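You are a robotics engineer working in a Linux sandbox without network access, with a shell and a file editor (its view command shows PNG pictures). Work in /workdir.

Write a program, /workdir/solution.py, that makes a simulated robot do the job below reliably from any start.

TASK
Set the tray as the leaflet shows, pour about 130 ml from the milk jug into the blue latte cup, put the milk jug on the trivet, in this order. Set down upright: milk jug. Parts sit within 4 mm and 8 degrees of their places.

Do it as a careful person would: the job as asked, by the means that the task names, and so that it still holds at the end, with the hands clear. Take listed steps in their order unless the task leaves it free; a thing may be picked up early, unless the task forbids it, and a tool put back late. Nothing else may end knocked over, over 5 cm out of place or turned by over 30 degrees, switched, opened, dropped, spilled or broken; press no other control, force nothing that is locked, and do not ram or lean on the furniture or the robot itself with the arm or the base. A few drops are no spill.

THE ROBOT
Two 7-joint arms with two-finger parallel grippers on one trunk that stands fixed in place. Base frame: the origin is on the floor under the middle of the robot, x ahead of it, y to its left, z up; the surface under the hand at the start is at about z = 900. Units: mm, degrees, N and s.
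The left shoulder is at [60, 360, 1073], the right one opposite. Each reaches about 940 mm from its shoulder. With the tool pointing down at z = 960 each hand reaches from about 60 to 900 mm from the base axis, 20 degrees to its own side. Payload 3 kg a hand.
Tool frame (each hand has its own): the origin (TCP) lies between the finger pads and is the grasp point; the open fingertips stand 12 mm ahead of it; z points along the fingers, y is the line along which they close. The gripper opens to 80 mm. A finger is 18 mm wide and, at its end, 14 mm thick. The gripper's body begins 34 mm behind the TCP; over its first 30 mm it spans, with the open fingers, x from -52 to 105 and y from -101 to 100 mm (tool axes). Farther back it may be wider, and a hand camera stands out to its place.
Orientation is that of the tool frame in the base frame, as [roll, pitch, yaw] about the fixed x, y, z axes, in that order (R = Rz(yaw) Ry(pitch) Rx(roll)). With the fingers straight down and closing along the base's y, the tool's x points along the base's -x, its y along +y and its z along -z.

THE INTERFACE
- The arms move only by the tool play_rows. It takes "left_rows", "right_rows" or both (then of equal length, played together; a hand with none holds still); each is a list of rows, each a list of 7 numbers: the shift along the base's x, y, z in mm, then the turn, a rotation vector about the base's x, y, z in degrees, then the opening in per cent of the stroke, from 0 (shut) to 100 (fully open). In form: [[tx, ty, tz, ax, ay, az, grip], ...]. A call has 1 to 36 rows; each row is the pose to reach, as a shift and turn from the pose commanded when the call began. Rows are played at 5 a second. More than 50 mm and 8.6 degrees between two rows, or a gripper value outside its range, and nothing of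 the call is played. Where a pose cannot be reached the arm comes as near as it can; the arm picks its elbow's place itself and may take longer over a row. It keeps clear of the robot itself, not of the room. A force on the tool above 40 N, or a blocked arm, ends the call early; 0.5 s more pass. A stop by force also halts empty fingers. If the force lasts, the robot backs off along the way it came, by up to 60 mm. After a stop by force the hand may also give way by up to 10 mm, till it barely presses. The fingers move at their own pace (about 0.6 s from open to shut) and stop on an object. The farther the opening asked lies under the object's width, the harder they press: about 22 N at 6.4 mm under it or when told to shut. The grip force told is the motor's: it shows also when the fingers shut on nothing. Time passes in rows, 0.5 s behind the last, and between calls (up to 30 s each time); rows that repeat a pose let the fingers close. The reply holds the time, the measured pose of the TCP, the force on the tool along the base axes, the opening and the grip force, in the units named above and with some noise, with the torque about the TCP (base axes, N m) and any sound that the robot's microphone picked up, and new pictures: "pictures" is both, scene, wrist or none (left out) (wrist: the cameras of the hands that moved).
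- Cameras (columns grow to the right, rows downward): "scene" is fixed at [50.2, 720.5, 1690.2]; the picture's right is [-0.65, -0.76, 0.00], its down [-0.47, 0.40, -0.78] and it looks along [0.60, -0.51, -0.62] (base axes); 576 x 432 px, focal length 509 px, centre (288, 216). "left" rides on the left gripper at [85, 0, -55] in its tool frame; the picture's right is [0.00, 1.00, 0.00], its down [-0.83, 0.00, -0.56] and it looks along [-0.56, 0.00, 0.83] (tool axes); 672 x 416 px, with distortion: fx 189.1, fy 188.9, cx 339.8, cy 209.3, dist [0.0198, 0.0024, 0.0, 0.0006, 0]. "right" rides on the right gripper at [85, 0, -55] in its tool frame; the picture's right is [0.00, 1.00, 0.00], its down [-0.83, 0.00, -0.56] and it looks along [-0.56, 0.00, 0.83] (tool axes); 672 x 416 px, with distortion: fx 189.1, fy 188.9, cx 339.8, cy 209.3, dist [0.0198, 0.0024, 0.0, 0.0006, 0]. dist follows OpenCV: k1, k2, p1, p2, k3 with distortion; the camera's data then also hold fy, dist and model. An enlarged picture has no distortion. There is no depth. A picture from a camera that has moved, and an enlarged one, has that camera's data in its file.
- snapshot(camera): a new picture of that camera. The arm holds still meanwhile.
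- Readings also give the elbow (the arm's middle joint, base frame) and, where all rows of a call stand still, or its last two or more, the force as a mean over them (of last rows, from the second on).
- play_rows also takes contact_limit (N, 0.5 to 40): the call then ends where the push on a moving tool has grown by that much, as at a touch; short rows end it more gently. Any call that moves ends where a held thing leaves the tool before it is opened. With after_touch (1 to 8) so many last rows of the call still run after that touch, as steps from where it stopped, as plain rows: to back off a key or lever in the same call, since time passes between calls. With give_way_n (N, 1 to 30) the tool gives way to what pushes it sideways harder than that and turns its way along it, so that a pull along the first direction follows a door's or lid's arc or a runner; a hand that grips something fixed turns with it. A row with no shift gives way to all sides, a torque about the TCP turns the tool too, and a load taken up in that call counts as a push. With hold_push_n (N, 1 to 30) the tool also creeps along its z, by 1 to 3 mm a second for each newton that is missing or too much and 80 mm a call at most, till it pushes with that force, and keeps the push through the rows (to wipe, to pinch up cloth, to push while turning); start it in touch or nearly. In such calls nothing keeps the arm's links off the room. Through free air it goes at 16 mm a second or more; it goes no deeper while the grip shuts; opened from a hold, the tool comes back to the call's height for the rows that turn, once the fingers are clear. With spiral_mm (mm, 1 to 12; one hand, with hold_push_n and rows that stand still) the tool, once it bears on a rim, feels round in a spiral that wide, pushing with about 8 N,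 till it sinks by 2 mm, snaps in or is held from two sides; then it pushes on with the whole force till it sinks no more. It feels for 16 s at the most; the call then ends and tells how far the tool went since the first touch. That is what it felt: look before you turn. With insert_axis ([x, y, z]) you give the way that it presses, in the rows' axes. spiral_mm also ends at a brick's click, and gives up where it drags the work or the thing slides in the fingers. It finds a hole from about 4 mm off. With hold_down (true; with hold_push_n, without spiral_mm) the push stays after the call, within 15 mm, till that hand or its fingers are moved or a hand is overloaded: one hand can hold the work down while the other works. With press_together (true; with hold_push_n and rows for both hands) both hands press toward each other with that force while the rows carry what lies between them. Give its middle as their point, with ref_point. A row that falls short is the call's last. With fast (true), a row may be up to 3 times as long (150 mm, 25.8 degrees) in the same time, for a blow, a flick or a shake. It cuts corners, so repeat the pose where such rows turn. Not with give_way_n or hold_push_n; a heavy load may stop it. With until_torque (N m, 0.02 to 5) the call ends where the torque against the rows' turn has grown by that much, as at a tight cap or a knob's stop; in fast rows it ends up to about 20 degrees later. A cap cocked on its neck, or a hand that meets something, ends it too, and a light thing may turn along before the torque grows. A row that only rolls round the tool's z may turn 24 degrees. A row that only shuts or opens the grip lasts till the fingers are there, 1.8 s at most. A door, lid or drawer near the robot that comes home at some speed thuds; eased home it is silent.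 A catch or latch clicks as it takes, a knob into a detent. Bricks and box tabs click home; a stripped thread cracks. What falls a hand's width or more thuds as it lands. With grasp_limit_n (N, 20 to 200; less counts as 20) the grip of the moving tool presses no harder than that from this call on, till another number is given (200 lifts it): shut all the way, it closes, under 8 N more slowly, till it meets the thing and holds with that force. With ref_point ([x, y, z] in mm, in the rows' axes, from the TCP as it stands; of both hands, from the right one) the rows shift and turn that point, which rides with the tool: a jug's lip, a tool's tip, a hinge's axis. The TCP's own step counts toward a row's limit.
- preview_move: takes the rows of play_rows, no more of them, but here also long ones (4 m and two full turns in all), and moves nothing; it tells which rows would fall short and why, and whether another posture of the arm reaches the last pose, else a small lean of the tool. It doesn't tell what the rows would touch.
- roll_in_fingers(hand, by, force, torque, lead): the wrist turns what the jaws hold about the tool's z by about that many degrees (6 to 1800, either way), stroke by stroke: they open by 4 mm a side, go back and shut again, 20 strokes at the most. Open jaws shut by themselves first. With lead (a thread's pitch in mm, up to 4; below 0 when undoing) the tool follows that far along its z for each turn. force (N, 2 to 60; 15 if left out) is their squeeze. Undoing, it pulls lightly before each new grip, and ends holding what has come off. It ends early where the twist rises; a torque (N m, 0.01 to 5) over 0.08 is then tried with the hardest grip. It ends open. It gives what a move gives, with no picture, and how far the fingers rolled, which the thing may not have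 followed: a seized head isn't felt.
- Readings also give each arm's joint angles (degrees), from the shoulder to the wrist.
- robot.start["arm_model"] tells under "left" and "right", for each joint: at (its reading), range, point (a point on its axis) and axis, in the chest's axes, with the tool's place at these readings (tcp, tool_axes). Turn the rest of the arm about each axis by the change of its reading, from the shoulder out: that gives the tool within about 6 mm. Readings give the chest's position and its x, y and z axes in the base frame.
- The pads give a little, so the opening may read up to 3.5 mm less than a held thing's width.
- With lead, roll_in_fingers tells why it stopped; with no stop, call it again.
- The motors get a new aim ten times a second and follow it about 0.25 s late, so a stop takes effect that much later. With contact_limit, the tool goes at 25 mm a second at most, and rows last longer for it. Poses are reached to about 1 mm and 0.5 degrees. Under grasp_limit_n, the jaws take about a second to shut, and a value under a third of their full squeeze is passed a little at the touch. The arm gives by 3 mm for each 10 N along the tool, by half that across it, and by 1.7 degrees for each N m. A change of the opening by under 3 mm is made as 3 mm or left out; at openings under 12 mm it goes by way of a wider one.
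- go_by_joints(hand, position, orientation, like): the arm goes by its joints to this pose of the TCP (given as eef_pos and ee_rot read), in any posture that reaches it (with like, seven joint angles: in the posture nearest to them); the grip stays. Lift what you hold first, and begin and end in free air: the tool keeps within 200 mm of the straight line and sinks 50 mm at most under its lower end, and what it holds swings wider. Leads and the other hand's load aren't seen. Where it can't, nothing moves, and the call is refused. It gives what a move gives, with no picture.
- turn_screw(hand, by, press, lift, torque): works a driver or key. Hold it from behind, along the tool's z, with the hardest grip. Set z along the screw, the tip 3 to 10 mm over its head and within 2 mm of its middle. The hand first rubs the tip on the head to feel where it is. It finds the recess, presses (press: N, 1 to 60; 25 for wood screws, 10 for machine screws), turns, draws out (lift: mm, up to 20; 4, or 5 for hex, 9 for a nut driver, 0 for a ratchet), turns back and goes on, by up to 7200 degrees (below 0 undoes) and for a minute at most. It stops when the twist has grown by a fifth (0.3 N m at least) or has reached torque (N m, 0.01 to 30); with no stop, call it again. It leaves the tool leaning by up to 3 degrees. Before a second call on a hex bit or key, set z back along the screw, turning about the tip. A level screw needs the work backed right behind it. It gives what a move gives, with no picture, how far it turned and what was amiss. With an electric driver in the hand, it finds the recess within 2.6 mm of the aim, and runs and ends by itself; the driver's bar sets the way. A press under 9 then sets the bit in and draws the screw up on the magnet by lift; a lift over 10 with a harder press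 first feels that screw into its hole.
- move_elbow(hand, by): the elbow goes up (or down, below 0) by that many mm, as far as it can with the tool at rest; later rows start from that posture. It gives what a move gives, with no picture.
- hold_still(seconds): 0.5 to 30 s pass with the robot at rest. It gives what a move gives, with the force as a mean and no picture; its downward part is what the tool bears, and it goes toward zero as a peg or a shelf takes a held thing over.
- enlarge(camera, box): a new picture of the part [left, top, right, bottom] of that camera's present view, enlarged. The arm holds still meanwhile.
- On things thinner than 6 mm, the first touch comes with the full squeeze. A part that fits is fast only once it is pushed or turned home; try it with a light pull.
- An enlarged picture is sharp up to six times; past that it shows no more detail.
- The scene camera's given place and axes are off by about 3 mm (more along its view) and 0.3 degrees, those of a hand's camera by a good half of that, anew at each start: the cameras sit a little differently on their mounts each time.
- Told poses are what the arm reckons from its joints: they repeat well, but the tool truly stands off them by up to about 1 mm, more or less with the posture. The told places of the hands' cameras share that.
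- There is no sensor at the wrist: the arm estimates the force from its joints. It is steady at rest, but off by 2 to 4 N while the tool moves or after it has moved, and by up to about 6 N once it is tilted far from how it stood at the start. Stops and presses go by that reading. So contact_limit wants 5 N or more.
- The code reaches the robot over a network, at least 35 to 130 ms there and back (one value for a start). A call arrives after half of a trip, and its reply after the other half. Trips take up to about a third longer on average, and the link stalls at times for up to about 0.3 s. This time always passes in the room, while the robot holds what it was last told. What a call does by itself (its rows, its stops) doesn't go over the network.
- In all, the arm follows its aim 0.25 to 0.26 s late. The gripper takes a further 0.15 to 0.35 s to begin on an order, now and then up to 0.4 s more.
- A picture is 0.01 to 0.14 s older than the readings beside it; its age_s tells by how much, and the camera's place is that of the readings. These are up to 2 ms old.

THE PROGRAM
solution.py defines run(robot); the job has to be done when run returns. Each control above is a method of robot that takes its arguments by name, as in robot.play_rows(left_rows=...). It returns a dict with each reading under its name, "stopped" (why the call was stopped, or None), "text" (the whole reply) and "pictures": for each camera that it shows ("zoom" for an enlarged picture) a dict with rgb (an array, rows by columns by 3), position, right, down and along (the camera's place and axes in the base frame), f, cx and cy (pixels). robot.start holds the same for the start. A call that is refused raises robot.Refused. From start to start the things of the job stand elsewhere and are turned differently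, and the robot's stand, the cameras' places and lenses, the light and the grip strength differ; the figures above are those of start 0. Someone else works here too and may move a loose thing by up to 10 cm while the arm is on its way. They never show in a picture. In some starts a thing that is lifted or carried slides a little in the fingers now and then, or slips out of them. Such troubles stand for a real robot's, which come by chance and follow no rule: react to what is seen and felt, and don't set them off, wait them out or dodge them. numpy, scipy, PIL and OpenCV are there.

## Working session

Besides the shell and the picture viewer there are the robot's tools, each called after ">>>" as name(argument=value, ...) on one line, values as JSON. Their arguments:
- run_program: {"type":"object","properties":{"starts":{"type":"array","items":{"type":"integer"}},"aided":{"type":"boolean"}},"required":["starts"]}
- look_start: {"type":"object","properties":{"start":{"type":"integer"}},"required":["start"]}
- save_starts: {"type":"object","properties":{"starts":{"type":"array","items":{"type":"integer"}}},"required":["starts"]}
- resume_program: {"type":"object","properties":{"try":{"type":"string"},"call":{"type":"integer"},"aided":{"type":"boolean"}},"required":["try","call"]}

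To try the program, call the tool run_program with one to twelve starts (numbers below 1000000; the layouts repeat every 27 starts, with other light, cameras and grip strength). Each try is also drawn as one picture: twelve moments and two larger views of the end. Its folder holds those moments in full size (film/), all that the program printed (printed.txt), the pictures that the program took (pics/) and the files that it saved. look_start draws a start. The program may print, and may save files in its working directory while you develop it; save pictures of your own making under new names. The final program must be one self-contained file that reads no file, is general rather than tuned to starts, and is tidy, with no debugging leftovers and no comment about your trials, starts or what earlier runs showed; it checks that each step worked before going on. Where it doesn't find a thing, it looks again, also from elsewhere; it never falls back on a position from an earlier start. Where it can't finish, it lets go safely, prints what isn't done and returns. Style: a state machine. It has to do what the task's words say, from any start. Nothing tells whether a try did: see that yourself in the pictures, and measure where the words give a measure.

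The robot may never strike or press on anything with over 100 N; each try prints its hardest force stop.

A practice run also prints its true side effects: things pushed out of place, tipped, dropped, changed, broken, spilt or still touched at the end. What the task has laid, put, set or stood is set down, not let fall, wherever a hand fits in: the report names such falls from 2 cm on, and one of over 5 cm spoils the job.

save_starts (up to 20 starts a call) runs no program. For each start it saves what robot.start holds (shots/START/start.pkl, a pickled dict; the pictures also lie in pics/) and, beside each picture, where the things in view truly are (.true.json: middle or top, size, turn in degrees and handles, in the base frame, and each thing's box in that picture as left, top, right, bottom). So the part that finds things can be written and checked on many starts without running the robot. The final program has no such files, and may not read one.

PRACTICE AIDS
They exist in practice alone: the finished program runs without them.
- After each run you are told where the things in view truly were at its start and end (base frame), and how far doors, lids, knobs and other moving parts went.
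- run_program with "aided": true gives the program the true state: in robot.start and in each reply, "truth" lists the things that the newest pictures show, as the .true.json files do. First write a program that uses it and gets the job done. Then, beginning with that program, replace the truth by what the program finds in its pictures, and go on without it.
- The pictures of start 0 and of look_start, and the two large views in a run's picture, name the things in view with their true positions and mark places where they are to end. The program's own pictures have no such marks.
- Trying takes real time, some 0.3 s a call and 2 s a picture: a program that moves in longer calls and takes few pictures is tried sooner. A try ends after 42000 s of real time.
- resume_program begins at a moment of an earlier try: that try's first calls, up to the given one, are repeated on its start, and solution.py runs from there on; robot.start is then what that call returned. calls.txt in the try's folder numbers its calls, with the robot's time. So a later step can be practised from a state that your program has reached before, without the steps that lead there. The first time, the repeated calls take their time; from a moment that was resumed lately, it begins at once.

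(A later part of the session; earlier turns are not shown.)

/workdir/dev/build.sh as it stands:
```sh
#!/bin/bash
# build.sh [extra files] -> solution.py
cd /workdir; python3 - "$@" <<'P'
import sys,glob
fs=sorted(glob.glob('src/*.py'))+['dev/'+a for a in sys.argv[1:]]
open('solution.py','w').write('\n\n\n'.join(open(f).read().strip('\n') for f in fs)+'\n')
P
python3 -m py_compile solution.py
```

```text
truly, at the end (base frame, mm): serving board middle [594.0, 281.0, 908.0], turned -88.0 degrees; latte saucer middle [591.0, 360.0, 921.0], turned -79.0 degrees; blue latte cup middle [590.0, 375.0, 951.0], turned 92.0 degrees; biscuit dish middle [630.0, 234.0, 922.0], turned 157.0 degrees; sugar dish middle [632.0, 160.0, 920.0], turned 109.0 degrees; almond biscuit middle [629.0, 233.0, 929.0], turned 22.0 degrees; sugar lump middle [630.0, 160.0, 927.0], turned 2.0 degrees; latte spoon middle [545.0, 200.0, 915.0], turned -88.0 degrees; milk jug middle [887.0, 50.0, 963.0], turned 152.0 degrees; trivet middle [898.0, 44.0, 904.0], turned 131.0 degrees; crockery board middle [635.0, -83.0, 909.0], turned -90.0 degrees
truly, parts that move: power button slides from 0 (shut) to 2 (open) mm: -0 at the start, -0 to -0 on the way, -0 at the end; grind button slides from 0 (shut) to 2 (open) mm: -0 at the start, -0 to -0 on the way, -0 at the end; dose dial turns from 0 (shut) to 60 (open) degrees: 60 at the start, 60 to 60 on the way, 60 at the end; program button slides from 0 (shut) to 2 (open) mm: -0 at the start, -0 to -0 on the way, -0 at the end; one-cup button slides from 0 (shut) to 2 (open) mm: -0 at the start, -0 to -0 on the way, -0 at the end; two-cup button slides from 0 (shut) to 2 (open) mm: -0 at the start, -0 to -0 on the way, -0 at the end; steam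 wand turns from 0 (shut) to 45 (open) degrees: -0 at the start, -0 to -0 on the way, -0 at the end; top coffee cabinet drawer slides from 0 (shut) to 475 (open) mm: 0 at the start, 0 to 0 on the way, 0 at the end
latte saucer: the left arm was stopped: stopped in row 4 (left hand): the held thing left the tool; the commanded pose is now the measured one
almond biscuit: there is no way to take the almond biscuit
sugar lump: the sugar lump is not where it was
latte spoon: the latte spoon is not where it was
Done, with 136 ml of milk.

start 1014: the program ran to its end; ended at 801 s after 380 calls; force stops 0; side effects: none; picture: runs/038_start1014/film.png
truly, at the start (base frame, mm): serving board middle [555.0, 60.0, 908.0], turned -90.0 degrees; latte saucer middle [612.0, -214.0, 920.0], turned -93.0 degrees; blue latte cup middle [726.0, 134.0, 932.0], turned 110.0 degrees; biscuit dish middle [681.0, -457.0, 917.0], turned -125.0 degrees; sugar dish middle [526.0, -356.0, 919.0], turned 117.0 degrees; almond biscuit middle [474.0, -430.0, 920.0], turned 128.0 degrees; sugar lump middle [655.0, -324.0, 918.0], turned -43.0 degrees; latte spoon middle [491.0, -239.0, 923.0], turned -93.0 degrees; milk jug middle [715.0, -14.0, 955.0], turned -118.0 degrees; trivet middle [856.0, -192.0, 904.0], turned -84.0 degrees; dose dial middle [843.0, 131.0, 1176.0], turned to 60.0 degrees (shut 0.0, open 60.0); power button middle [852.0, 174.0, 1192.0], slid to -0.0 (shut 0.0, open 2.0); program button middle [849.0, 86.0, 1180.0], slid to -0.0 (shut 0.0, open 2.0); grind button middle [846.0, 174.0, 1168.0], slid to -0.0 (shut 0.0, open 2.0); one-cup button middle [849.0, 55.0, 1180.0], slid to -0.0 (shut 0.0, open 2.0); two-cup button middle [849.0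, 24.0, 1180.0], slid to -0.0 (shut 0.0, open 2.0)
truly, at the end (base frame, mm): serving board middle [555.0, 60.0, 908.0], turned -90.0 degrees; latte saucer middle [555.0, 139.0, 921.0], turned -67.0 degrees; blue latte cup middle [555.0, 156.0, 951.0], turned 90.0 degrees; biscuit dish middle [589.0, 13.0, 922.0], turned -31.0 degrees; sugar dish middle [589.0, -62.0, 920.0], turned 155.0 degrees; almond biscuit middle [586.0, 14.0, 929.0], turned 116.0 degrees; sugar lump middle [588.0, -62.0, 927.0], turned -1.0 degrees; latte spoon middle [501.0, -20.0, 915.0], turned -87.0 degrees; milk jug middle [845.0, -186.0, 963.0], turned 150.0 degrees; trivet middle [856.0, -192.0, 904.0], turned -84.0 degrees; dose dial middle [843.0, 131.0, 1176.0], turned to 60.0 degrees (shut 0.0, open 60.0); power button middle [852.0, 174.0, 1192.0], slid to -0.0 (shut 0.0, open 2.0); program button middle [849.0, 86.0, 1180.0], slid to -0.0 (shut 0.0, open 2.0); grind button middle [846.0, 174.0, 1168.0], slid to -0.0 (shut 0.0, open 2.0); one-cup button middle [849.0, 55.0, 1180.0], slid to -0.0 (shut 0.0, open 2.0); two-cup button middle [849.0, 24.0, 1180.0], slid to -0.0 (shut 0.0, open 2.0)
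truly, parts that move: dose dial turns from 0 (shut) to 60 (open) degrees: 60 at the start, 60 to 60 on the way, 60 at the end; power button slides from 0 (shut) to 2 (open) mm: -0 at the start, -0 to -0 on the way, -0 at the end; program button slides from 0 (shut) to 2 (open) mm: -0 at the start, -0 to -0 on the way, -0 at the end; grind button slides from 0 (shut) to 2 (open) mm: -0 at the start, -0 to -0 on the way, -0 at the end; one-cup button slides from 0 (shut) to 2 (open) mm: -0 at the start, -0 to -0 on the way, -0 at the end; two-cup button slides from 0 (shut) to 2 (open) mm: -0 at the start, -0 to -0 on the way, -0 at the end; steam wand turns from 0 (shut) to 45 (open) degrees: -0 at the start, -0 to -0 on the way, -0 at the end; steam dial turns from 0 (shut) to 60 (open) degrees: 0 at the start, 0 to 0 on the way, 0 at the end
latte spoon: the latte spoon is not where it was
Done, with 132 ml of milk.

start 1015: the program ran to its end; ended at 955 s after 422 calls; force stops 0; side effects: none; picture: runs/038_start1015/film.png
truly, at the start (base frame, mm): serving board middle [655.0, 260.0, 908.0], turned -90.0 degrees; latte saucer middle [710.0, -9.0, 920.0], turned -92.0 degrees; blue latte cup middle [825.0, 343.0, 932.0], turned 108.0 degrees; biscuit dish middle [795.0, -156.0, 918.0], turned -142.0 degrees; sugar dish middle [578.0, -184.0, 919.0], turned 169.0 degrees; almond biscuit middle [659.0, -183.0, 920.0], turned 36.0 degrees; sugar lump middle [725.0, -112.0, 918.0], turned 163.0 degrees; latte spoon middle [589.0, -36.0, 923.0], turned -92.0 degrees; milk jug middle [814.0, 181.0, 955.0], turned -113.0 degrees; trivet middle [911.0, -15.0, 904.0], turned -153.0 degrees; crockery board middle [669.0, -80.0, 909.0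], turned -92.0 degrees
truly, at the end (base frame, mm): serving board middle [655.0, 260.0, 908.0], turned -90.0 degrees; latte saucer middle [655.0, 339.0, 921.0], turned -36.0 degrees; blue latte cup middle [657.0, 355.0, 951.0], turned 87.0 degrees; biscuit dish middle [690.0, 212.0, 922.0], turned -121.0 degrees; sugar dish middle [689.0, 138.0, 920.0], turned -149.0 degrees; almond biscuit middle [690.0, 211.0, 929.0], turned 63.0 degrees; sugar lump middle [689.0, 138.0, 927.0], turned -180.0 degrees; latte spoon middle [604.0, 180.0, 915.0], turned -89.0 degrees; milk jug middle [886.0, 34.0, 963.0], turned 150.0 degrees; trivet middle [895.0, 27.0, 904.0], turned -151.0 degrees; crockery board middle [669.0, -80.0, 909.0], turned -92.0 degrees
truly, parts that move: dose dial turns from 0 (shut) to 60 (open) degrees: 60 at the start, 60 to 60 on the way, 60 at the end; grind button slides from 0 (shut) to 2 (open) mm: -0 at the start, -0 to -0 on the way, -0 at the end; program button slides from 0 (shut) to 2 (open) mm: -0 at the start, -0 to -0 on the way, -0 at the end; power button slides from 0 (shut) to 2 (open) mm: -0 at the start, -0 to -0 on the way, -0 at the end; two-cup button slides from 0 (shut) to 2 (open) mm: -0 at the start, -0 to -0 on the way, -0 at the end; steam wand turns from 0 (shut) to 45 (open) degrees: -0 at the start, -0 to -0 on the way, -0 at the end; steam dial turns from 0 (shut) to 60 (open) degrees: 0 at the start, 0 to 0 on the way, 0 at the end; top coffee cabinet drawer slides from 0 (shut) to 475 (open) mm: 0 at the start, 0 to 0 on the way, 0 at the end
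blue latte cup: the left arm was stopped: stopped in row 5 (left hand): the held thing left the tool; the commanded pose is now the measured one
Done, with 134 ml of milk.

start 1016: the program ran to its end; ended at 748 s after 343 calls; force stops 0; side effects: none; picture: runs/038_start1016/film.png
truly, at the start (base frame, mm): serving board middle [601.0, 210.0, 908.0], turned -90.0 degrees; latte saucer middle [687.0, -75.0, 920.0], turned -88.0 degrees; blue latte cup middle [776.0, 284.0, 932.0], turned 110.0 degrees; biscuit dish middle [761.0, -269.0, 921.0], turned 167.0 degrees; sugar dish middle [659.0, -220.0, 919.0], turned -136.0 degrees; almond biscuit middle [519.0, -78.0, 915.0], turned -86.0 degrees; sugar lump middle [511.0, -158.0, 908.0], turned -153.0 degrees; latte spoon middle [568.0, -110.0, 923.0], turned -88.0 degrees; milk jug middle [765.0, 136.0, 955.0], turned -118.0 degrees; trivet middle [888.0, -24.0, 904.0], turned 179.0 degrees; dose dial middle [893.0, 281.0, 1176.0], turned to 60.0 degrees (shut 0.0, open 60.0); crockery board middle [651.0, -148.0, 909.0], turned -88.0 degrees; grind button middle [896.0, 324.0, 1168.0], slid to -0.0 (shut 0.0, open 2.0); power button middle [902.0, 324.0, 1192.0], slid to -0.0 (shut 0.0, open 2.0); program button middle [899.0, 236.0, 1180.0], slid to -0.0 (shut 0.0, open 2.0); one-cup button middle [899.0, 205.0, 1180.0], slid to -0.0 (shut 0.0, open 2.0)
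truly, at the end (base frame, mm): serving board middle [601.0, 210.0, 908.0], turned -90.0 degrees; latte saucer middle [602.0, 288.0, 921.0], turned -36.0 degrees; blue latte cup middle [777.0, 284.0, 932.0], turned 110.0 degrees; biscuit dish middle [634.0, 162.0, 922.0], turned -151.0 degrees; sugar dish middle [634.0, 88.0, 920.0], turned -101.0 degrees; almond biscuit middle [635.0, 162.0, 929.0], turned 117.0 degrees; sugar lump middle [633.0, 88.0, 927.0], turned 109.0 degrees; latte spoon middle [549.0, 129.0, 915.0], turned -90.0 degrees; milk jug middle [765.0, 136.0, 955.0], turned -118.0 degrees; trivet middle [888.0, -24.0, 904.0], turned 179.0 degrees; dose dial middle [893.0, 281.0, 1176.0], turned to 60.0 degrees (shut 0.0, open 60.0); crockery board middle [651.0, -148.0, 909.0], turned -88.0 degrees; grind button middle [896.0, 324.0, 1168.0], slid to -0.0 (shut 0.0, open 2.0); power button middle [902.0, 324.0, 1192.0], slid to -0.0 (shut 0.0, open 2.0); program button middle [899.0, 236.0, 1180.0], slid to -0.0 (shut 0.0, open 2.0); one-cup button middle [899.0, 205.0, 1180.0], slid to -0.0 (shut 0.0, open 2.0)
truly, parts that move: dose dial turns from 0 (shut) to 60 (open) degrees: 60 at the start, 60 to 60 on the way, 60 at the end; grind button slides from 0 (shut) to 2 (open) mm: -0 at the start, -0 to -0 on the way, -0 at the end; power button slides from 0 (shut) to 2 (open) mm: -0 at the start, -0 to -0 on the way, -0 at the end; program button slides from 0 (shut) to 2 (open) mm: -0 at the start, -0 to -0 on the way, -0 at the end; one-cup button slides from 0 (shut) to 2 (open) mm: -0 at the start, -0 to -0 on the way, -0 at the end; two-cup button slides from 0 (shut) to 2 (open) mm: -0 at the start, -0 to -0 on the way, -0 at the end;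 steam wand turns from 0 (shut) to 45 (open) degrees: -0 at the start, -0 to -0 on the way, -0 at the end; top coffee cabinet drawer slides from 0 (shut) to 475 (open) mm: 0 at the start, 0 to 0 on the way, 0 at the end
latte saucer: the latte saucer is not where it was
latte spoon: the latte spoon doesn't sit right
blue latte cup: there is no way to the place of the blue latte cup
blue latte cup: there is no way to the place of the blue latte cup
blue latte cup: there is no way to the place of the blue latte cup
blue latte cup: there is no way to the place of the blue latte cup
blue latte cup: there is no way to the place of the blue latte cup
blue latte cup: there is no way to the place of the blue latte cup
blue latte cup: there is no way to the place of the blue latte cup
blue latte cup: there is no way to the place of the blue latte cup
blue latte cup: there is no way to the place of the blue latte cup
blue latte cup: there is no way to the place of the blue latte cup
blue latte cup: there is no way to the place of the blue latte cup
Not done: the blue latte cup is not in its place; the milk jug is not in its place; the milk is not poured

start 1017: the program ran to its end; ended at 907 s after 426 calls; force stops 0; side effects: none; picture: runs/038_start1017/film.png
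truly, at the start (base frame, mm): serving board middle [539.0, 232.0, 908.0], turned -88.0 degrees; latte saucer middle [633.0, -65.0, 920.0], turned 4.0 degrees; blue latte cup middle [726.0, 284.0, 932.0], turned 110.0 degrees; biscuit dish middle [647.0, -210.0, 921.0], turned -91.0 degrees; sugar dish middle [458.0, -225.0, 919.0], turned 7.0 degrees; almond biscuit middle [655.0, -288.0, 920.0], turned 51.0 degrees; sugar lump middle [607.0, -323.0, 908.0], turned 15.0 degrees; latte spoon middle [495.0, -109.0, 923.0], turned -91.0 degrees; milk jug middle [714.0, 125.0, 955.0], turned -112.0 degrees; trivet middle [857.0, -71.0, 904.0], turned 69.0 degrees; dose dial middle [843.0, 281.0, 1176.0], turned to 60.0 degrees (shut 0.0, open 60.0); program button middle [849.0, 236.0, 1180.0], slid to -0.0 (shut 0.0, open 2.0); one-cup button middle [849.0, 205.0, 1180.0], slid to -0.0 (shut 0.0, open 2.0); power button middle [852.0, 324.0, 1192.0], slid to -0.0 (shut 0.0, open 2.0); two-cup button middle [849.0, 174.0, 1180.0], slid to -0.0 (shut 0.0, open 2.0); grind button middle [846.0, 324.0, 1168.0], slid to -0.0 (shut 0.0, open 2.0)
truly, at the end (base frame, mm): serving board middle [539.0, 232.0, 908.0], turned -88.0 degrees; latte saucer middle [538.0, 311.0, 921.0], turned 13.0 degrees; blue latte cup middle [537.0, 326.0, 951.0], turned 91.0 degrees; biscuit dish middle [575.0, 185.0, 922.0], turned -28.0 degrees; sugar dish middle [577.0, 110.0, 920.0], turned 74.0 degrees; almond biscuit middle [576.0, 186.0, 929.0], turned 57.0 degrees; sugar lump middle [576.0, 110.0, 927.0], turned 1.0 degrees; latte spoon middle [490.0, 151.0, 915.0], turned -88.0 degrees; milk jug middle [851.0, -19.0, 963.0], turned 152.0 degrees; trivet middle [859.0, -24.0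, 904.0], turned 70.0 degrees; dose dial middle [843.0, 281.0, 1176.0], turned to 60.0 degrees (shut 0.0, open 60.0); program button middle [849.0, 236.0, 1180.0], slid to -0.0 (shut 0.0, open 2.0); one-cup button middle [849.0, 205.0, 1180.0], slid to -0.0 (shut 0.0, open 2.0); power button middle [852.0, 324.0, 1192.0], slid to -0.0 (shut 0.0, open 2.0); two-cup button middle [849.0, 174.0, 1180.0], slid to -0.0 (shut 0.0, open 2.0); grind button middle [846.0, 324.0, 1168.0], slid to -0.0 (shut 0.0, open 2.0)
truly, parts that move: dose dial turns from 0 (shut) to 60 (open) degrees: 60 at the start, 60 to 60 on the way, 60 at the end; program button slides from 0 (shut) to 2 (open) mm: -0 at the start, -0 to -0 on the way, -0 at the end; one-cup button slides from 0 (shut) to 2 (open) mm: -0 at the start, -0 to -0 on the way, -0 at the end; power button slides from 0 (shut) to 2 (open) mm: -0 at the start, -0 to -0 on the way, -0 at the end; two-cup button slides from 0 (shut) to 2 (open) mm: -0 at the start, -0 to -0 on the way, -0 at the end; grind button slides from 0 (shut) to 2 (open) mm: -0 at the start, -0 to -0 on the way, -0 at the end; steam dial turns from 0 (shut) to 60 (open) degrees: 0 at the start, 0 to 0 on the way, 0 at the end; steam wand turns from 0 (shut) to 45 (open) degrees: -0 at the start, -0 to -0 on the way, -0 at the end
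latte saucer: the right arm was stopped: stopped in row 5 (right hand): the held thing left the tool; the commanded pose is now the measured one
Done, with 127 ml of milk.

start 1018: the program ran to its end; ended at 887 s after 430 calls; force stops 0; side effects: none; picture: runs/038_start1018/film.png
truly, at the start (base frame, mm): serving board middle [495.0, 112.0, 908.0], turned -87.0 degrees; latte saucer middle [568.0, -173.0, 920.0], turned -90.0 degrees; blue latte cup middle [676.0, 184.0, 932.0], turned 110.0 degrees; biscuit dish middle [502.0, -398.0, 921.0], turned 100.0 degrees; sugar dish middle [450.0, -318.0, 919.0], turned 1.0 degrees; almond biscuit middle [616.0, -362.0, 920.0], turned -176.0 degrees; sugar lump middle [603.0, -413.0, 912.0], turned -146.0 degrees; latte spoon middle [448.0, -205.0, 923.0], turned -90.0 degrees; milk jug middle [665.0, 37.0, 955.0], turned -118.0 degrees; trivet middle [759.0, -154.0, 904.0], turned -36.0 degrees; dose dial middle [793.0, 181.0, 1176.0], turned to 60.0 degrees (shut 0.0, open 60.0); power button middle [802.0, 224.0, 1192.0], slid to -0.0 (shut 0.0, open 2.0); grind button middle [796.0, 224.0, 1168.0], slid to -0.0 (shut 0.0, open 2.0); program button middle [799.0, 136.0, 1180.0], slid to -0.0 (shut 0.0, open 2.0); one-cup button middle [799.0, 105.0, 1180.0], slid to -0.0 (shut 0.0, open 2.0); two-cup button middle [799.0, 74.0, 1180.0], slid to -0.0 (shut 0.0, open 2.0)
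truly, at the end (base frame, mm): serving board middle [495.0, 112.0, 908.0], turned -87.0 degrees; latte saucer middle [492.0, 190.0, 921.0], turned -36.0 degrees; blue latte cup middle [490.0, 207.0, 951.0], turned 93.0 degrees; biscuit dish middle [531.0, 66.0, 922.0], turned -169.0 degrees; sugar dish middle [535.0, -9.0, 920.0], turned 63.0 degrees; almond biscuit middle [531.0, 67.0, 929.0], turned -113.0 degrees; sugar lump middle [535.0, -9.0, 927.0], turned -178.0 degrees; latte spoon middle [445.0, 31.0, 915.0], turned -89.0 degrees; milk jug middle [742.0, -108.0, 963.0], turned 153.0 degrees; trivet middle [752.0, -113.0, 904.0], turned -36.0 degrees; dose dial middle [793.0, 181.0, 1176.0], turned to 60.0 degrees (shut 0.0, open 60.0); power button middle [802.0, 224.0, 1192.0], slid to -0.0 (shut 0.0, open 2.0); grind button middle [796.0, 224.0, 1168.0], slid to -0.0 (shut 0.0, open 2.0); program button middle [799.0, 136.0, 1180.0], slid to -0.0 (shut 0.0, open 2.0); one-cup button middle [799.0, 105.0, 1180.0], slid to -0.0 (shut 0.0, open 2.0); two-cup button middle [799.0, 74.0, 1180.0], slid to -0.0 (shut 0.0, open 2.0)
truly, parts that move: dose dial turns from 0 (shut) to 60 (open) degrees: 60 at the start, 60 to 60 on the way, 60 at the end; power button slides from 0 (shut) to 2 (open) mm: -0 at the start, -0 to -0 on the way, -0 at the end; grind button slides from 0 (shut) to 2 (open) mm: -0 at the start, -0 to -0 on the way, -0 at the end; program button slides from 0 (shut) to 2 (open) mm: -0 at the start, -0 to -0 on the way, -0 at the end; one-cup button slides from 0 (shut) to 2 (open) mm: -0 at the start, -0 to -0 on the way, -0 at the end; two-cup button slides from 0 (shut) to 2 (open) mm: -0 at the start, -0 to -0 on the way, -0 at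 the end; steam wand turns from 0 (shut) to 45 (open) degrees: -0 at the start, -0 to -0 on the way, -0 at the end; steam dial turns from 0 (shut) to 60 (open) degrees: 0 at the start, 0 to 0 on the way, 0 at the end
sugar lump: the sugar lump is not where it was
sugar lump: the right arm was stopped: stopped in row 7 (right hand): the held thing left the tool; the commanded pose is now the measured one
Done, with 130 ml of milk.

start 1019: the program ran to its end; ended at 962 s after 447 calls; force stops 0; side effects: none; picture: runs/038_start1019/film.png
truly, at the start (base frame, mm): serving board middle [600.0, 172.0, 908.0], turned -91.0 degrees; latte saucer middle [681.0, -119.0, 920.0], turned -88.0 degrees; blue latte cup middle [776.0, 234.0, 932.0], turned 110.0 degrees; biscuit dish middle [609.0, -334.0, 921.0], turned 85.0 degrees; sugar dish middle [754.0, -236.0, 919.0], turned -22.0 degrees; almond biscuit middle [695.0, -356.0, 915.0], turned 131.0 degrees; sugar lump middle [563.0, -263.0, 918.0], turned -70.0 degrees; latte spoon middle [563.0, -156.0, 923.0], turned -88.0 degrees; milk jug middle [765.0, 87.0, 955.0], turned -118.0 degrees; trivet middle [897.0, -122.0, 904.0], turned -156.0 degrees; dose dial middle [893.0, 231.0, 1176.0], turned to 60.0 degrees (shut 0.0, open 60.0)
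truly, at the end (base frame, mm): serving board middle [600.0, 172.0, 908.0], turned -91.0 degrees; latte saucer middle [601.0, 249.0, 921.0], turned -80.0 degrees; blue latte cup middle [603.0, 267.0, 951.0], turned 87.0 degrees; biscuit dish middle [634.0, 124.0, 922.0], turned 76.0 degrees; sugar dish middle [634.0, 50.0, 920.0], turned 34.0 degrees; almond biscuit middle [634.0, 123.0, 929.0], turned -167.0 degrees; sugar lump middle [632.0, 50.0, 927.0], turned -180.0 degrees; latte spoon middle [548.0, 92.0, 915.0], turned -92.0 degrees; milk jug middle [899.0, -74.0, 963.0], turned 150.0 degrees; trivet middle [907.0, -79.0, 904.0], turned -155.0 degrees; dose dial middle [893.0, 231.0, 1176.0], turned to 60.0 degrees (shut 0.0, open 60.0)
truly, parts that move: dose dial turns from 0 (shut) to 60 (open) degrees: 60 at the start, 60 to 60 on the way, 60 at the end; grind button slides from 0 (shut) to 2 (open) mm: -0 at the start, -0 to -0 on the way, -0 at the end; program button slides from 0 (shut) to 2 (open) mm: -0 at the start, -0 to -0 on the way, -0 at the end; one-cup button slides from 0 (shut) to 2 (open) mm: -0 at the start, -0 to -0 on the way, -0 at the end; two-cup button slides from 0 (shut) to 2 (open) mm: -0 at the start, -0 to -0 on the way, -0 at the end; steam wand turns from 0 (shut) to 45 (open) degrees: -0 at the start, -0 to -0 on the way, -0 at the end; steam dial turns from 0 (shut) to 60 (open) degrees: 0 at the start, 0 to 0 on the way, 0 at the end; top coffee cabinet drawer slides from 0 (shut) to 475 (open) mm: 0 at the start, 0 to 0 on the way, 0 at the end
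Done, with 133 ml of milk.

start 1020: the program did not end by itself; ended at 79 s after 60 calls; force stops 0; side effects: none; picture: runs/038_start1020/film.png
truly, at the start (base frame, mm): serving board middle [536.0, 215.0, 908.0], turned -90.0 degrees; latte saucer middle [606.0, -72.0, 920.0], turned -84.0 degrees; blue latte cup middle [724.0, 286.0, 932.0], turned 103.0 degrees; biscuit dish middle [684.0, -224.0, 921.0], turned 21.0 degrees; sugar dish middle [509.0, -318.0, 916.0], turned 160.0 degrees; almond biscuit middle [629.0, -306.0, 916.0], turned 22.0 degrees; sugar lump middle [491.0, -31.0, 918.0], turned 69.0 degrees; latte spoon middle [490.0, -116.0, 923.0], turned -84.0 degrees; milk jug middle [715.0, 136.0, 955.0], turned -118.0 degrees; trivet middle [833.0, -70.0, 904.0], turned -54.0 degrees; dose dial middle [843.0, 281.0, 1176.0], turned to 60.0 degrees (shut 0.0, open 60.0); program button middle [849.0, 236.0, 1180.0], slid to -0.0 (shut 0.0, open 2.0); one-cup button middle [849.0, 205.0, 1180.0], slid to -0.0 (shut 0.0, open 2.0); crockery board middle [576.0, -148.0, 909.0], turned -84.0 degrees; power button middle [852.0, 324.0, 1192.0], slid to -0.0 (shut 0.0, open 2.0); two-cup button middle [849.0, 174.0, 1180.0], slid to -0.0 (shut 0.0, open 2.0)
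truly, at the end (base frame, mm): serving board middle [536.0, 215.0, 908.0], turned -90.0 degrees; latte saucer middle [606.0, -72.0, 920.0], turned -84.0 degrees; blue latte cup middle [724.0, 286.0, 932.0], turned 103.0 degrees; biscuit dish middle [684.0, -224.0, 921.0], turned 21.0 degrees; sugar dish middle [509.0, -318.0, 916.0], turned 160.0 degrees; almond biscuit middle [629.0, -306.0, 916.0], turned 22.0 degrees; sugar lump middle [491.0, -31.0, 918.0], turned 69.0 degrees; latte spoon middle [490.0, -116.0, 923.0], turned -84.0 degrees; milk jug middle [715.0, 136.0, 955.0], turned -118.0 degrees; trivet middle [833.0, -70.0, 904.0], turned -54.0 degrees; crockery board middle [576.0, -148.0, 909.0], turned -84.0 degrees; two-cup button middle [849.0, 174.0, 1180.0], slid to -0.0 (shut 0.0, open 2.0); steam wand middle [857.0, 153.0, 1097.0], turned to -0.0 degrees (shut 0.0, open 45.0); one-cup button middle [849.0, 205.0, 1180.0], slid to -0.0 (shut 0.0, open 2.0); steam dial middle [918.0, 124.0, 1185.0], turned to 0.0 degrees (shut 0.0, open 60.0)
truly, parts that move: dose dial turns from 0 (shut) to 60 (open) degrees: 60 at the start, 60 to 60 on the way, 60 at the end; program button slides from 0 (shut) to 2 (open) mm: -0 at the start, -0 to -0 on the way, -0 at the end; one-cup button slides from 0 (shut) to 2 (open) mm: -0 at the start, -0 to -0 on the way, -0 at the end; power button slides from 0 (shut) to 2 (open) mm: -0 at the start, -0 to -0 on the way, -0 at the end; two-cup button slides from 0 (shut) to 2 (open) mm: -0 at the start, -0 to -0 on the way, -0 at the end; grind button slides from 0 (shut) to 2 (open) mm: -0 at the start, -0 to -0 on the way, -0 at the end; steam wand turns from 0 (shut) to 45 (open) degrees: -0 at the start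, -0 to -0 on the way, -0 at the end; steam dial turns from 0 (shut) to 60 (open) degrees: 0 at the start, 0 to 0 on the way, 0 at the end

start 1021: the program ran to its end; ended at 949 s after 482 calls; force stops 0; side effects: none; picture: runs/038_start1021/film.png
truly, at the start (base frame, mm): serving board middle [505.0, 160.0, 908.0], turned -90.0 degrees; latte saucer middle [592.0, -91.0, 920.0], turned 93.0 degrees; blue latte cup middle [676.0, 234.0, 932.0], turned 110.0 degrees; biscuit dish middle [429.0, -259.0, 921.0], turned 5.0 degrees; sugar dish middle [572.0, -251.0, 919.0], turned 105.0 degrees; almond biscuit middle [516.0, -315.0, 920.0], turned 3.0 degrees; sugar lump middle [539.0, -198.0, 918.0], turned -32.0 degrees; latte spoon middle [443.0, -154.0, 923.0], turned -90.0 degrees; milk jug middle [665.0, 87.0, 955.0], turned -118.0 degrees; trivet middle [765.0, -124.0, 904.0], turned -41.0 degrees; power button middle [802.0, 274.0, 1192.0], slid to -0.0 (shut 0.0, open 2.0); dose dial middle [793.0, 231.0, 1176.0], turned to 60.0 degrees (shut 0.0, open 60.0); grind button middle [796.0, 274.0, 1168.0], slid to -0.0 (shut 0.0, open 2.0); program button middle [799.0, 186.0, 1180.0], slid to -0.0 (shut 0.0, open 2.0); one-cup button middle [799.0, 155.0, 1180.0], slid to -0.0 (shut 0.0, open 2.0); two-cup button middle [799.0, 124.0, 1180.0], slid to -0.0 (shut 0.0, open 2.0)
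truly, at the end (base frame, mm): serving board middle [505.0, 160.0, 908.0], turned -90.0 degrees; latte saucer middle [506.0, 238.0, 921.0], turned 131.0 degrees; blue latte cup middle [506.0, 255.0, 951.0], turned 90.0 degrees; biscuit dish middle [539.0, 113.0, 922.0], turned 58.0 degrees; sugar dish middle [540.0, 39.0, 920.0], turned 168.0 degrees; almond biscuit middle [541.0, 111.0, 929.0], turned -23.0 degrees; sugar lump middle [538.0, 37.0, 927.0], turned 0.0 degrees; latte spoon middle [453.0, 81.0, 915.0], turned -88.0 degrees; milk jug middle [747.0, -75.0, 963.0], turned 150.0 degrees; trivet middle [757.0, -81.0, 904.0], turned -27.0 degrees; power button middle [802.0, 274.0, 1192.0], slid to -0.0 (shut 0.0, open 2.0); dose dial middle [793.0, 231.0, 1176.0], turned to 60.0 degrees (shut 0.0, open 60.0); grind button middle [796.0, 274.0, 1168.0], slid to -0.0 (shut 0.0, open 2.0); program button middle [799.0, 186.0, 1180.0], slid to -0.0 (shut 0.0, open 2.0); one-cup button middle [799.0, 155.0, 1180.0], slid to -0.0 (shut 0.0, open 2.0); two-cup button middle [799.0, 124.0, 1180.0], slid to -0.0 (shut 0.0, open 2.0)
truly, parts that move: power button slides from 0 (shut) to 2 (open) mm: -0 at the start, -0 to -0 on the way, -0 at the end; dose dial turns from 0 (shut) to 60 (open) degrees: 60 at the start, 60 to 60 on the way, 60 at the end; grind button slides from 0 (shut) to 2 (open) mm: -0 at the start, -0 to -0 on the way, -0 at the end; program button slides from 0 (shut) to 2 (open) mm: -0 at the start, -0 to -0 on the way, -0 at the end; one-cup button slides from 0 (shut) to 2 (open) mm: -0 at the start, -0 to -0 on the way, -0 at the end; two-cup button slides from 0 (shut) to 2 (open) mm: -0 at the start, -0 to -0 on the way, -0 at the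 end; steam wand turns from 0 (shut) to 45 (open) degrees: -0 at the start, -0 to -0 on the way, -0 at the end; steam dial turns from 0 (shut) to 60 (open) degrees: 0 at the start, 0 to 0 on the way, 0 at the end
latte saucer: the right arm was stopped: stopped in row 8 (right hand): the held thing left the tool; the commanded pose is now the measured one
latte saucer: the right arm was stopped: stopped in row 4 (right hand): the held thing left the tool; the commanded pose is now the measured one
almond biscuit: the almond biscuit is not where it was
almond biscuit: the left arm was stopped: stopped in row 4 (left hand): the held thing left the tool; the commanded pose is now the measured one
Done, with 136 ml of milk.
```

```bash
cd /workdir; ls -la runs/038_start1020 runs/038_start1020/film; cat runs/038_start1020/printed.txt; tail -25 runs/038_start1020/calls.txt | paste -s -d'|'; ls -la --time-style=full-iso runs/038_start1020/pics | tail -5; for r in 037_start1000 037_start1005 038_start1014 038_start1019 038_start1021; do echo $r; sed -n '1,70p' runs/$r/calls.txt | awk '{d=$2-p; p=$2; if(d>2.5) printf "%s:%s+%.0f ",$1,substr($4,1,4),d}'; echo; done; for d in runs/038_*; do stat -c '%y %n' $d/calls.txt $d/solution.py | cut -c12-19 | paste -s; done
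```

```text
runs/038_start1020:
total 1348
drwxr-xr-x   4 agent agent    4096 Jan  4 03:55 .
drwxr-xr-x 119 agent agent    4096 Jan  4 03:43 ..
-rw-r--r--   1 agent agent    1079 Jan  1  1970 calls.txt
drwxr-xr-x   2 agent agent    4096 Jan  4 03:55 film
-rw-r--r--   1 agent agent 1253227 Jan  1  1970 film.png
drwxr-xr-x   2 agent agent    4096 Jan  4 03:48 pics
-rw-r--r--   1 agent agent       0 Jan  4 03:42 printed.txt
-rw-r--r--   1 agent agent  106406 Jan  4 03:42 solution.py

runs/038_start1020/film:
total 2748
drwxr-xr-x 2 agent agent   4096 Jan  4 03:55 .
drwxr-xr-x 4 agent agent   4096 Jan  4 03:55 ..
-rw-r--r-- 1 agent agent 258585 Jan  1  1970 00_0s.png
-rw-r--r-- 1 agent agent 222260 Jan  1  1970 01_11s.png
-rw-r--r-- 1 agent agent 237991 Jan  1  1970 02_20s.png
-rw-r--r-- 1 agent agent 238070 Jan  1  1970 03_30s.png
-rw-r--r-- 1 agent agent 220450 Jan  1  1970 04_38s.png
-rw-r--r-- 1 agent agent 223950 Jan  1  1970 05_44s.png
-rw-r--r-- 1 agent agent 223950 Jan  1  1970 06_44s.png
-rw-r--r-- 1 agent agent 224114 Jan  1  1970 07_49s.png
-rw-r--r-- 1 agent agent 224189 Jan  1  1970 08_59s.png
-rw-r--r-- 1 agent agent 224065 Jan  1  1970 09_70s.png
-rw-r--r-- 1 agent agent 227866 Jan  1  1970 10_78s.png
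-rw-r--r-- 1 agent agent 256743 Jan  1  1970 11_79s.png
36 46.8 s enlarge|37 49.0 s enlarge|38 49.0 s enlarge|39 58.5 s enlarge|40 58.6 s enlarge|41 59.0 s enlarge|42 59.1 s enlarge|43 59.5 s enlarge|44 59.6 s enlarge|45 61.9 s enlarge|46 62.0 s enlarge|47 69.9 s enlarge|48 70.0 s enlarge|49 70.4 s enlarge|50 70.5 s enlarge|51 74.6 s play_rows|52 78.4 s play_rows|53 78.5 s enlarge|54 78.5 s enlarge|55 78.6 s enlarge|56 78.7 s enlarge|57 78.8 s enlarge|58 78.8 s enlarge|59 78.9 s enlarge|60 79.0 s enlarge
-rw-r--r-- 1 agent agent 334234 1970-01-01 00:00:00.000000000 +0000 067_zoom.png
-rw-r--r-- 1 agent agent    192 1970-01-01 00:00:00.000000000 +0000 068_zoom.json
-rw-r--r-- 1 agent agent 352477 1970-01-01 00:00:00.000000000 +0000 068_zoom.png
-rw-r--r-- 1 agent agent    196 1970-01-01 00:00:00.000000000 +0000 069_zoom.json
-rw-r--r-- 1 agent agent 344350 1970-01-01 00:00:00.000000000 +0000 069_zoom.png
037_start1000
9:enla+9 13:play+3 17:enla+7 19:enla+9 25:play+6 26:play+3 35:enla+3 39:enla+3 41:enla+9 45:enla+8 47:play+7 53:play+4 66:play+5 
037_start1005
9:enla+11 13:play+3 17:enla+4 19:enla+9 25:play+6 26:play+4 35:enla+4 39:enla+3 41:enla+9 43:enla+3 45:enla+13 57:play+5 70:play+5 
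038_start1014
9:enla+14 13:play+3 17:enla+15 19:enla+9 25:play+6 26:play+3 37:enla+6 39:enla+7 41:enla+30 43:enla+3 45:enla+15 47:play+5 53:play+5 54:go_b+3 65:play+6 67:play+3 68:enla+3 
038_start1019
9:enla+12 11:play+3 15:enla+4 17:enla+8 23:play+6 24:play+3 33:enla+3 41:enla+10 43:enla+30 49:enla+5 53:play+7 54:go_b+3 57:play+3 63:play+3 65:play+5 69:play+3 
038_start1021
9:enla+7 11:play+3 15:enla+8 17:enla+9 23:play+6 24:play+4 33:enla+4 37:enla+3 39:enla+13 41:enla+3 47:play+5 48:play+3 53:play+8 55:play+4 57:play+5 58:enla+6 64:play+4 66:play+3 70:play+5 
00:00:00	03:43:10
00:00:00	03:43:44
00:00:00	03:43:44
00:00:00	03:42:44
00:00:00	03:43:31
00:00:00	03:43:42
00:00:00	03:42:58
00:00:00	03:42:56
00:00:00	03:42:40
00:00:00	03:43:42
00:00:00	03:42:58
00:00:00	03:42:56
```

View /workdir/tmp/a.png

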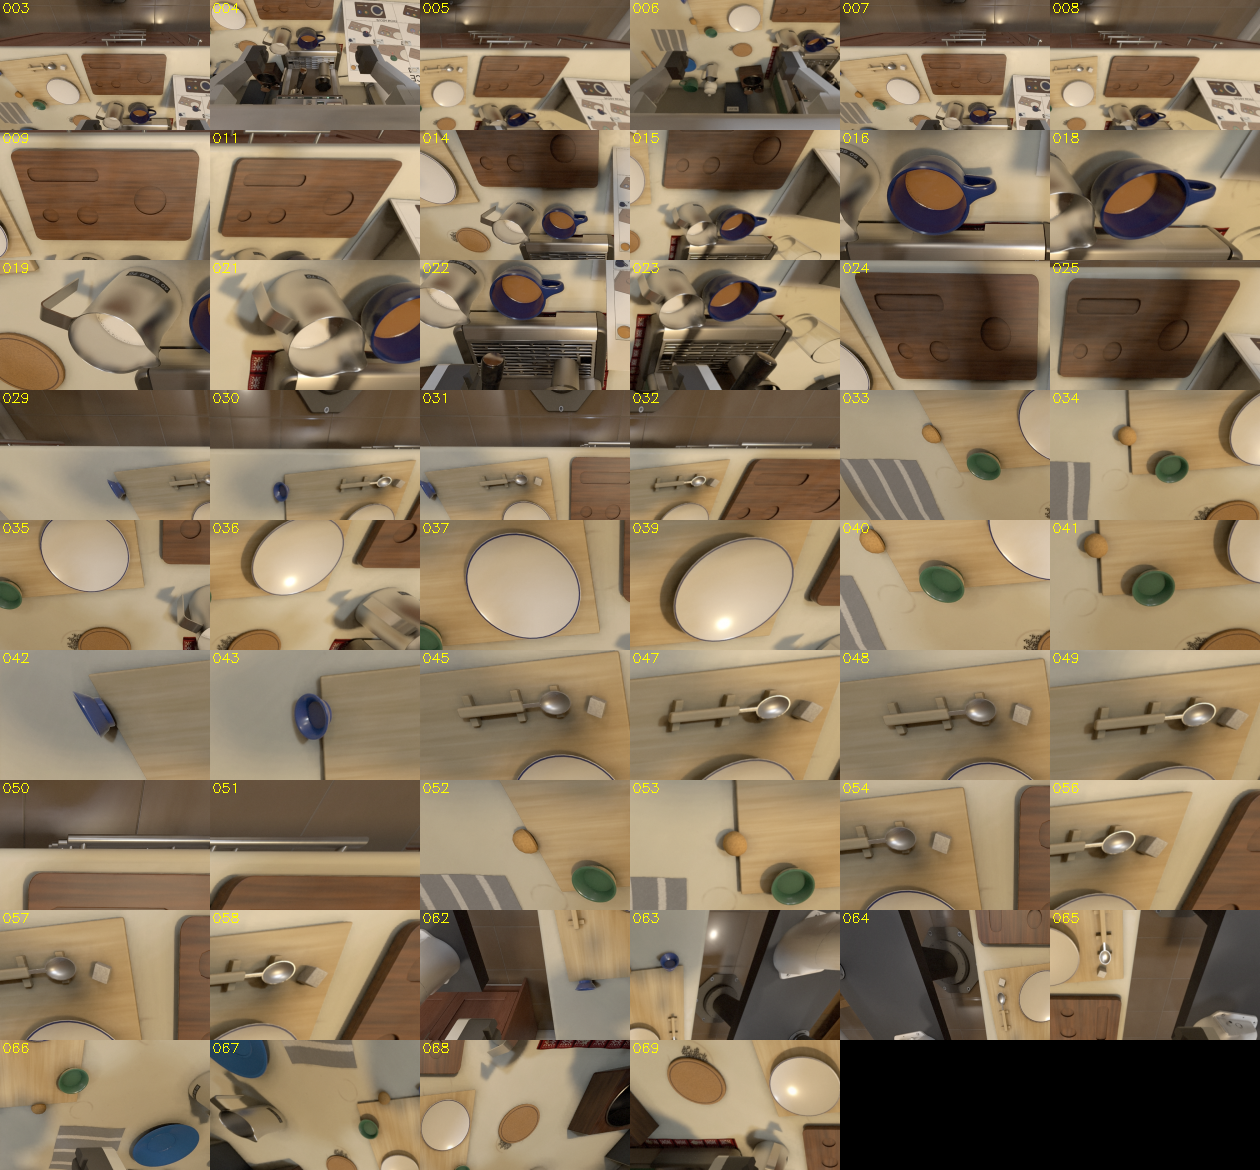

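```bash
cd /workdir && cp solution.py tmp/solution_038.py && cat > tmp/e38.py <<'P'
END={
1010:[(505,111,-90),(505,190),(506,206,90),(539,63),(540,-11),(540,63),(538,-10,-180),(454,31,-90),(794,-102,150),(803,-107),(794,-143)],
1011:[(587,218,-92),(591,296),(590,313,91),(620,170),(617,95),(619,170),(618,96,-92),(533,141,-90),(817,-10,149),(827,-17),(846,-62)],
1012:[(545,198,-88),(544,276),(543,293,93),(582,152),(583,77),(581,152),(582,77,-88),(497,115,-86),(847,-27,152),(856,-32),(845,-76)],
1013:[(594,281,-88),(591,360),(590,375,92),(630,234),(632,160),(629,233),(630,160,2),(545,200,-88),(887,50,152),(898,44),(888,3)],
1014:[(555,60,-90),(555,139),(555,156,90),(589,13),(589,-62),(586,14),(588,-62,-1),(501,-20,-87),(845,-186,150),(856,-192),(856,-192)],
1015:[(655,260,-90),(655,339),(657,355,87),(690,212),(689,138),(690,211),(689,138,-180),(604,180,-89),(886,34,150),(895,27),(911,-15)],
1017:[(539,232,-88),(538,311),(537,326,91),(575,185),(577,110),(576,186),(576,110,1),(490,151,-88),(851,-19,152),(859,-24),(857,-71)],
1018:[(495,112,-87),(492,190),(490,207,93),(531,66),(535,-9),(531,67),(535,-9,-178),(445,31,-89),(742,-108,153),(752,-113),(759,-154)],
1019:[(600,172,-91),(601,249),(603,267,87),(634,124),(634,50),(634,123),(632,50,-180),(548,92,-92),(899,-74,150),(907,-79),(897,-122)],
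1021:[(505,160,-90),(506,238),(506,255,90),(539,113),(540,39),(541,111),(538,37,0),(453,81,-88),(747,-75,150),(757,-81),(765,-124)],
}
RUN='038'
P
export OMP_NUM_THREADS=1 OPENBLAS_NUM_THREADS=1; python3 dev/vf.py tmp/e38.py | sed 's/levels.*ml/ml/'; bash dev/build.sh y0.py
```

```text
1010 saucer 1.0 cup 1.1/0 green 0.0 blue 1.0 biscuit 1.0 lump 1.4/0 (seen 1) spoon 1.0/0 jug 1.0 trivet moved 37 ml 134
1011 saucer 1.3 cup 0.7/3 green 1.4 blue 0.3 biscuit 1.2 lump 1.7/0 (seen 1) spoon 1.4/2 jug 1.2 trivet moved 49 ml 133
1012 saucer 1.7 cup 1.7/1 green 1.6 blue 0.4 biscuit 0.9 lump 1.3/0 (seen 1) spoon 1.7/2 jug 1.0 trivet moved 45 ml 128
1013 saucer 1.1 cup 1.6/0 green 0.4 blue 0.4 biscuit 1.4 lump 2.3/0 (seen 2) spoon 0.8/0 jug 1.2 trivet moved 42 ml 140
1014 saucer 1.0 cup 0.5/0 green 1.0 blue 0.0 biscuit 3.6 lump 1.0/-1 (seen 0) spoon 2.0/3 jug 1.3 trivet moved 0 ml 135
1015 saucer 1.0 cup 1.2/-3 green 1.0 blue 0.0 biscuit 1.4 lump 0.0/0 (seen 2) spoon 1.0/1 jug 1.6 trivet moved 45 ml 137
1017 saucer 2.0 cup 1.8/-1 green 0.4 blue 1.3 biscuit 1.6 lump 1.8/-1 (seen -1) spoon 0.8/0 jug 2.0 trivet moved 47 ml 131
1018 saucer 1.1 cup 0.4/0 green 0.5 blue 1.0 biscuit 1.2 lump 1.0/-1 (seen -0) spoon 2.8/-2 jug 0.1 trivet moved 42 ml 132
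1019 saucer 1.1 cup 0.9/-2 green 1.0 blue 2.2 biscuit 0.9 lump 0.6/1 (seen 3) spoon 1.7/-1 jug 1.9 trivet moved 44 ml 135
1021 saucer 1.0 cup 1.1/0 green 1.0 blue 1.4 biscuit 2.2 lump 1.4/0 (seen 1) spoon 1.0/2 jug 0.4 trivet moved 44 ml 139
```

>>> run_program(starts=[1016,1020], aided=true)

```text
start 1016: the program ran to its end; ended at 632 s after 446 calls; force stops 0; side effects: none; picture: runs/039_start1016/film.png
truly, at the start (base frame, mm): serving board middle [601.0, 210.0, 908.0], turned -90.0 degrees; latte saucer middle [687.0, -75.0, 920.0], turned -88.0 degrees; blue latte cup middle [776.0, 284.0, 932.0], turned 110.0 degrees; biscuit dish middle [761.0, -269.0, 921.0], turned 167.0 degrees; sugar dish middle [659.0, -220.0, 919.0], turned -136.0 degrees; almond biscuit middle [519.0, -78.0, 915.0], turned -86.0 degrees; sugar lump middle [511.0, -158.0, 908.0], turned -153.0 degrees; latte spoon middle [568.0, -110.0, 923.0], turned -88.0 degrees; milk jug middle [765.0, 136.0, 955.0], turned -118.0 degrees; trivet middle [888.0, -24.0, 904.0], turned 179.0 degrees; dose dial middle [893.0, 281.0, 1176.0], turned to 60.0 degrees (shut 0.0, open 60.0); crockery board middle [651.0, -148.0, 909.0], turned -88.0 degrees; grind button middle [896.0, 324.0, 1168.0], slid to -0.0 (shut 0.0, open 2.0); power button middle [902.0, 324.0, 1192.0], slid to -0.0 (shut 0.0, open 2.0); program button middle [899.0, 236.0, 1180.0], slid to -0.0 (shut 0.0, open 2.0); one-cup button middle [899.0, 205.0, 1180.0], slid to -0.0 (shut 0.0, open 2.0)
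truly, at the end (base frame, mm): serving board middle [601.0, 211.0, 908.0], turned -90.0 degrees; latte saucer middle [602.0, 290.0, 921.0], turned -26.0 degrees; blue latte cup middle [601.0, 306.0, 951.0], turned 92.0 degrees; biscuit dish middle [635.0, 162.0, 922.0], turned -133.0 degrees; sugar dish middle [634.0, 90.0, 920.0], turned -75.0 degrees; almond biscuit middle [636.0, 163.0, 929.0], turned 87.0 degrees; sugar lump middle [634.0, 90.0, 927.0], turned 125.0 degrees; latte spoon middle [548.0, 130.0, 915.0], turned -88.0 degrees; milk jug middle [878.0, -18.0, 963.0], turned 150.0 degrees; trivet middle [888.0, -24.0, 904.0], turned 179.0 degrees; dose dial middle [893.0, 281.0, 1176.0], turned to 60.0 degrees (shut 0.0, open 60.0); crockery board middle [652.0, -148.0, 909.0], turned -88.0 degrees; grind button middle [896.0, 324.0, 1168.0], slid to -0.0 (shut 0.0, open 2.0); power button middle [902.0, 324.0, 1192.0], slid to -0.0 (shut 0.0, open 2.0); program button middle [899.0, 236.0, 1180.0], slid to -0.0 (shut 0.0, open 2.0); one-cup button middle [899.0, 205.0, 1180.0], slid to -0.0 (shut 0.0, open 2.0)
truly, parts that move: dose dial turns from 0 (shut) to 60 (open) degrees: 60 at the start, 60 to 60 on the way, 60 at the end; grind button slides from 0 (shut) to 2 (open) mm: -0 at the start, -0 to -0 on the way, -0 at the end; power button slides from 0 (shut) to 2 (open) mm: -0 at the start, -0 to -0 on the way, -0 at the end; program button slides from 0 (shut) to 2 (open) mm: -0 at the start, -0 to -0 on the way, -0 at the end; one-cup button slides from 0 (shut) to 2 (open) mm: -0 at the start, -0 to -0 on the way, -0 at the end; two-cup button slides from 0 (shut) to 2 (open) mm: -0 at the start, -0 to -0 on the way, -0 at the end; steam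 wand turns from 0 (shut) to 45 (open) degrees: -0 at the start, -0 to -0 on the way, -0 at the end; top coffee cabinet drawer slides from 0 (shut) to 475 (open) mm: 0 at the start, 0 to 0 on the way, 0 at the end
latte saucer: the latte saucer is not where it was
latte saucer: the latte saucer doesn't sit right
Done, with 134 ml of milk.

start 1020: the program ran to its end; ended at 613 s after 429 calls; force stops 0; side effects: none; picture: runs/039_start1020/film.png
truly, at the start (base frame, mm): serving board middle [536.0, 215.0, 908.0], turned -90.0 degrees; latte saucer middle [606.0, -72.0, 920.0], turned -84.0 degrees; blue latte cup middle [724.0, 286.0, 932.0], turned 103.0 degrees; biscuit dish middle [684.0, -224.0, 921.0], turned 21.0 degrees; sugar dish middle [509.0, -318.0, 916.0], turned 160.0 degrees; almond biscuit middle [629.0, -306.0, 916.0], turned 22.0 degrees; sugar lump middle [491.0, -31.0, 918.0], turned 69.0 degrees; latte spoon middle [490.0, -116.0, 923.0], turned -84.0 degrees; milk jug middle [715.0, 136.0, 955.0], turned -118.0 degrees; trivet middle [833.0, -70.0, 904.0], turned -54.0 degrees; dose dial middle [843.0, 281.0, 1176.0], turned to 60.0 degrees (shut 0.0, open 60.0); program button middle [849.0, 236.0, 1180.0], slid to -0.0 (shut 0.0, open 2.0); one-cup button middle [849.0, 205.0, 1180.0], slid to -0.0 (shut 0.0, open 2.0); crockery board middle [576.0, -148.0, 909.0], turned -84.0 degrees; power button middle [852.0, 324.0, 1192.0], slid to -0.0 (shut 0.0, open 2.0); two-cup button middle [849.0, 174.0, 1180.0], slid to -0.0 (shut 0.0, open 2.0)
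truly, at the end (base frame, mm): serving board middle [536.0, 215.0, 908.0], turned -90.0 degrees; latte saucer middle [537.0, 295.0, 921.0], turned -59.0 degrees; blue latte cup middle [538.0, 312.0, 951.0], turned 89.0 degrees; biscuit dish middle [568.0, 167.0, 922.0], turned 38.0 degrees; sugar dish middle [569.0, 93.0, 920.0], turned -85.0 degrees; almond biscuit middle [570.0, 167.0, 929.0], turned 96.0 degrees; sugar lump middle [569.0, 92.0, 927.0], turned 89.0 degrees; latte spoon middle [482.0, 135.0, 915.0], turned -89.0 degrees; milk jug middle [840.0, -23.0, 963.0], turned 149.0 degrees; trivet middle [848.0, -28.0, 904.0], turned -51.0 degrees; dose dial middle [843.0, 281.0, 1176.0], turned to 60.0 degrees (shut 0.0, open 60.0); program button middle [849.0, 236.0, 1180.0], slid to -0.0 (shut 0.0, open 2.0); one-cup button middle [849.0, 205.0, 1180.0], slid to -0.0 (shut 0.0, open 2.0); crockery board middle [576.0, -148.0, 909.0], turned -84.0 degrees; power button middle [852.0, 324.0, 1192.0], slid to -0.0 (shut 0.0, open 2.0); two-cup button middle [849.0, 174.0, 1180.0], slid to -0.0 (shut 0.0, open 2.0)
truly, parts that move: dose dial turns from 0 (shut) to 60 (open) degrees: 60 at the start, 60 to 60 on the way, 60 at the end; program button slides from 0 (shut) to 2 (open) mm: -0 at the start, -0 to -0 on the way, -0 at the end; one-cup button slides from 0 (shut) to 2 (open) mm: -0 at the start, -0 to -0 on the way, -0 at the end; power button slides from 0 (shut) to 2 (open) mm: -0 at the start, -0 to -0 on the way, -0 at the end; two-cup button slides from 0 (shut) to 2 (open) mm: -0 at the start, -0 to -0 on the way, -0 at the end; grind button slides from 0 (shut) to 2 (open) mm: -0 at the start, -0 to -0 on the way, -0 at the end; steam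 wand turns from 0 (shut) to 45 (open) degrees: -0 at the start, -0 to -0 on the way, -0 at the end; steam dial turns from 0 (shut) to 60 (open) degrees: 0 at the start, 0 to 0 on the way, 0 at the end
latte saucer: the latte saucer is not where it was
latte saucer: the latte saucer is not where it was
Done, with 134 ml of milk.
```

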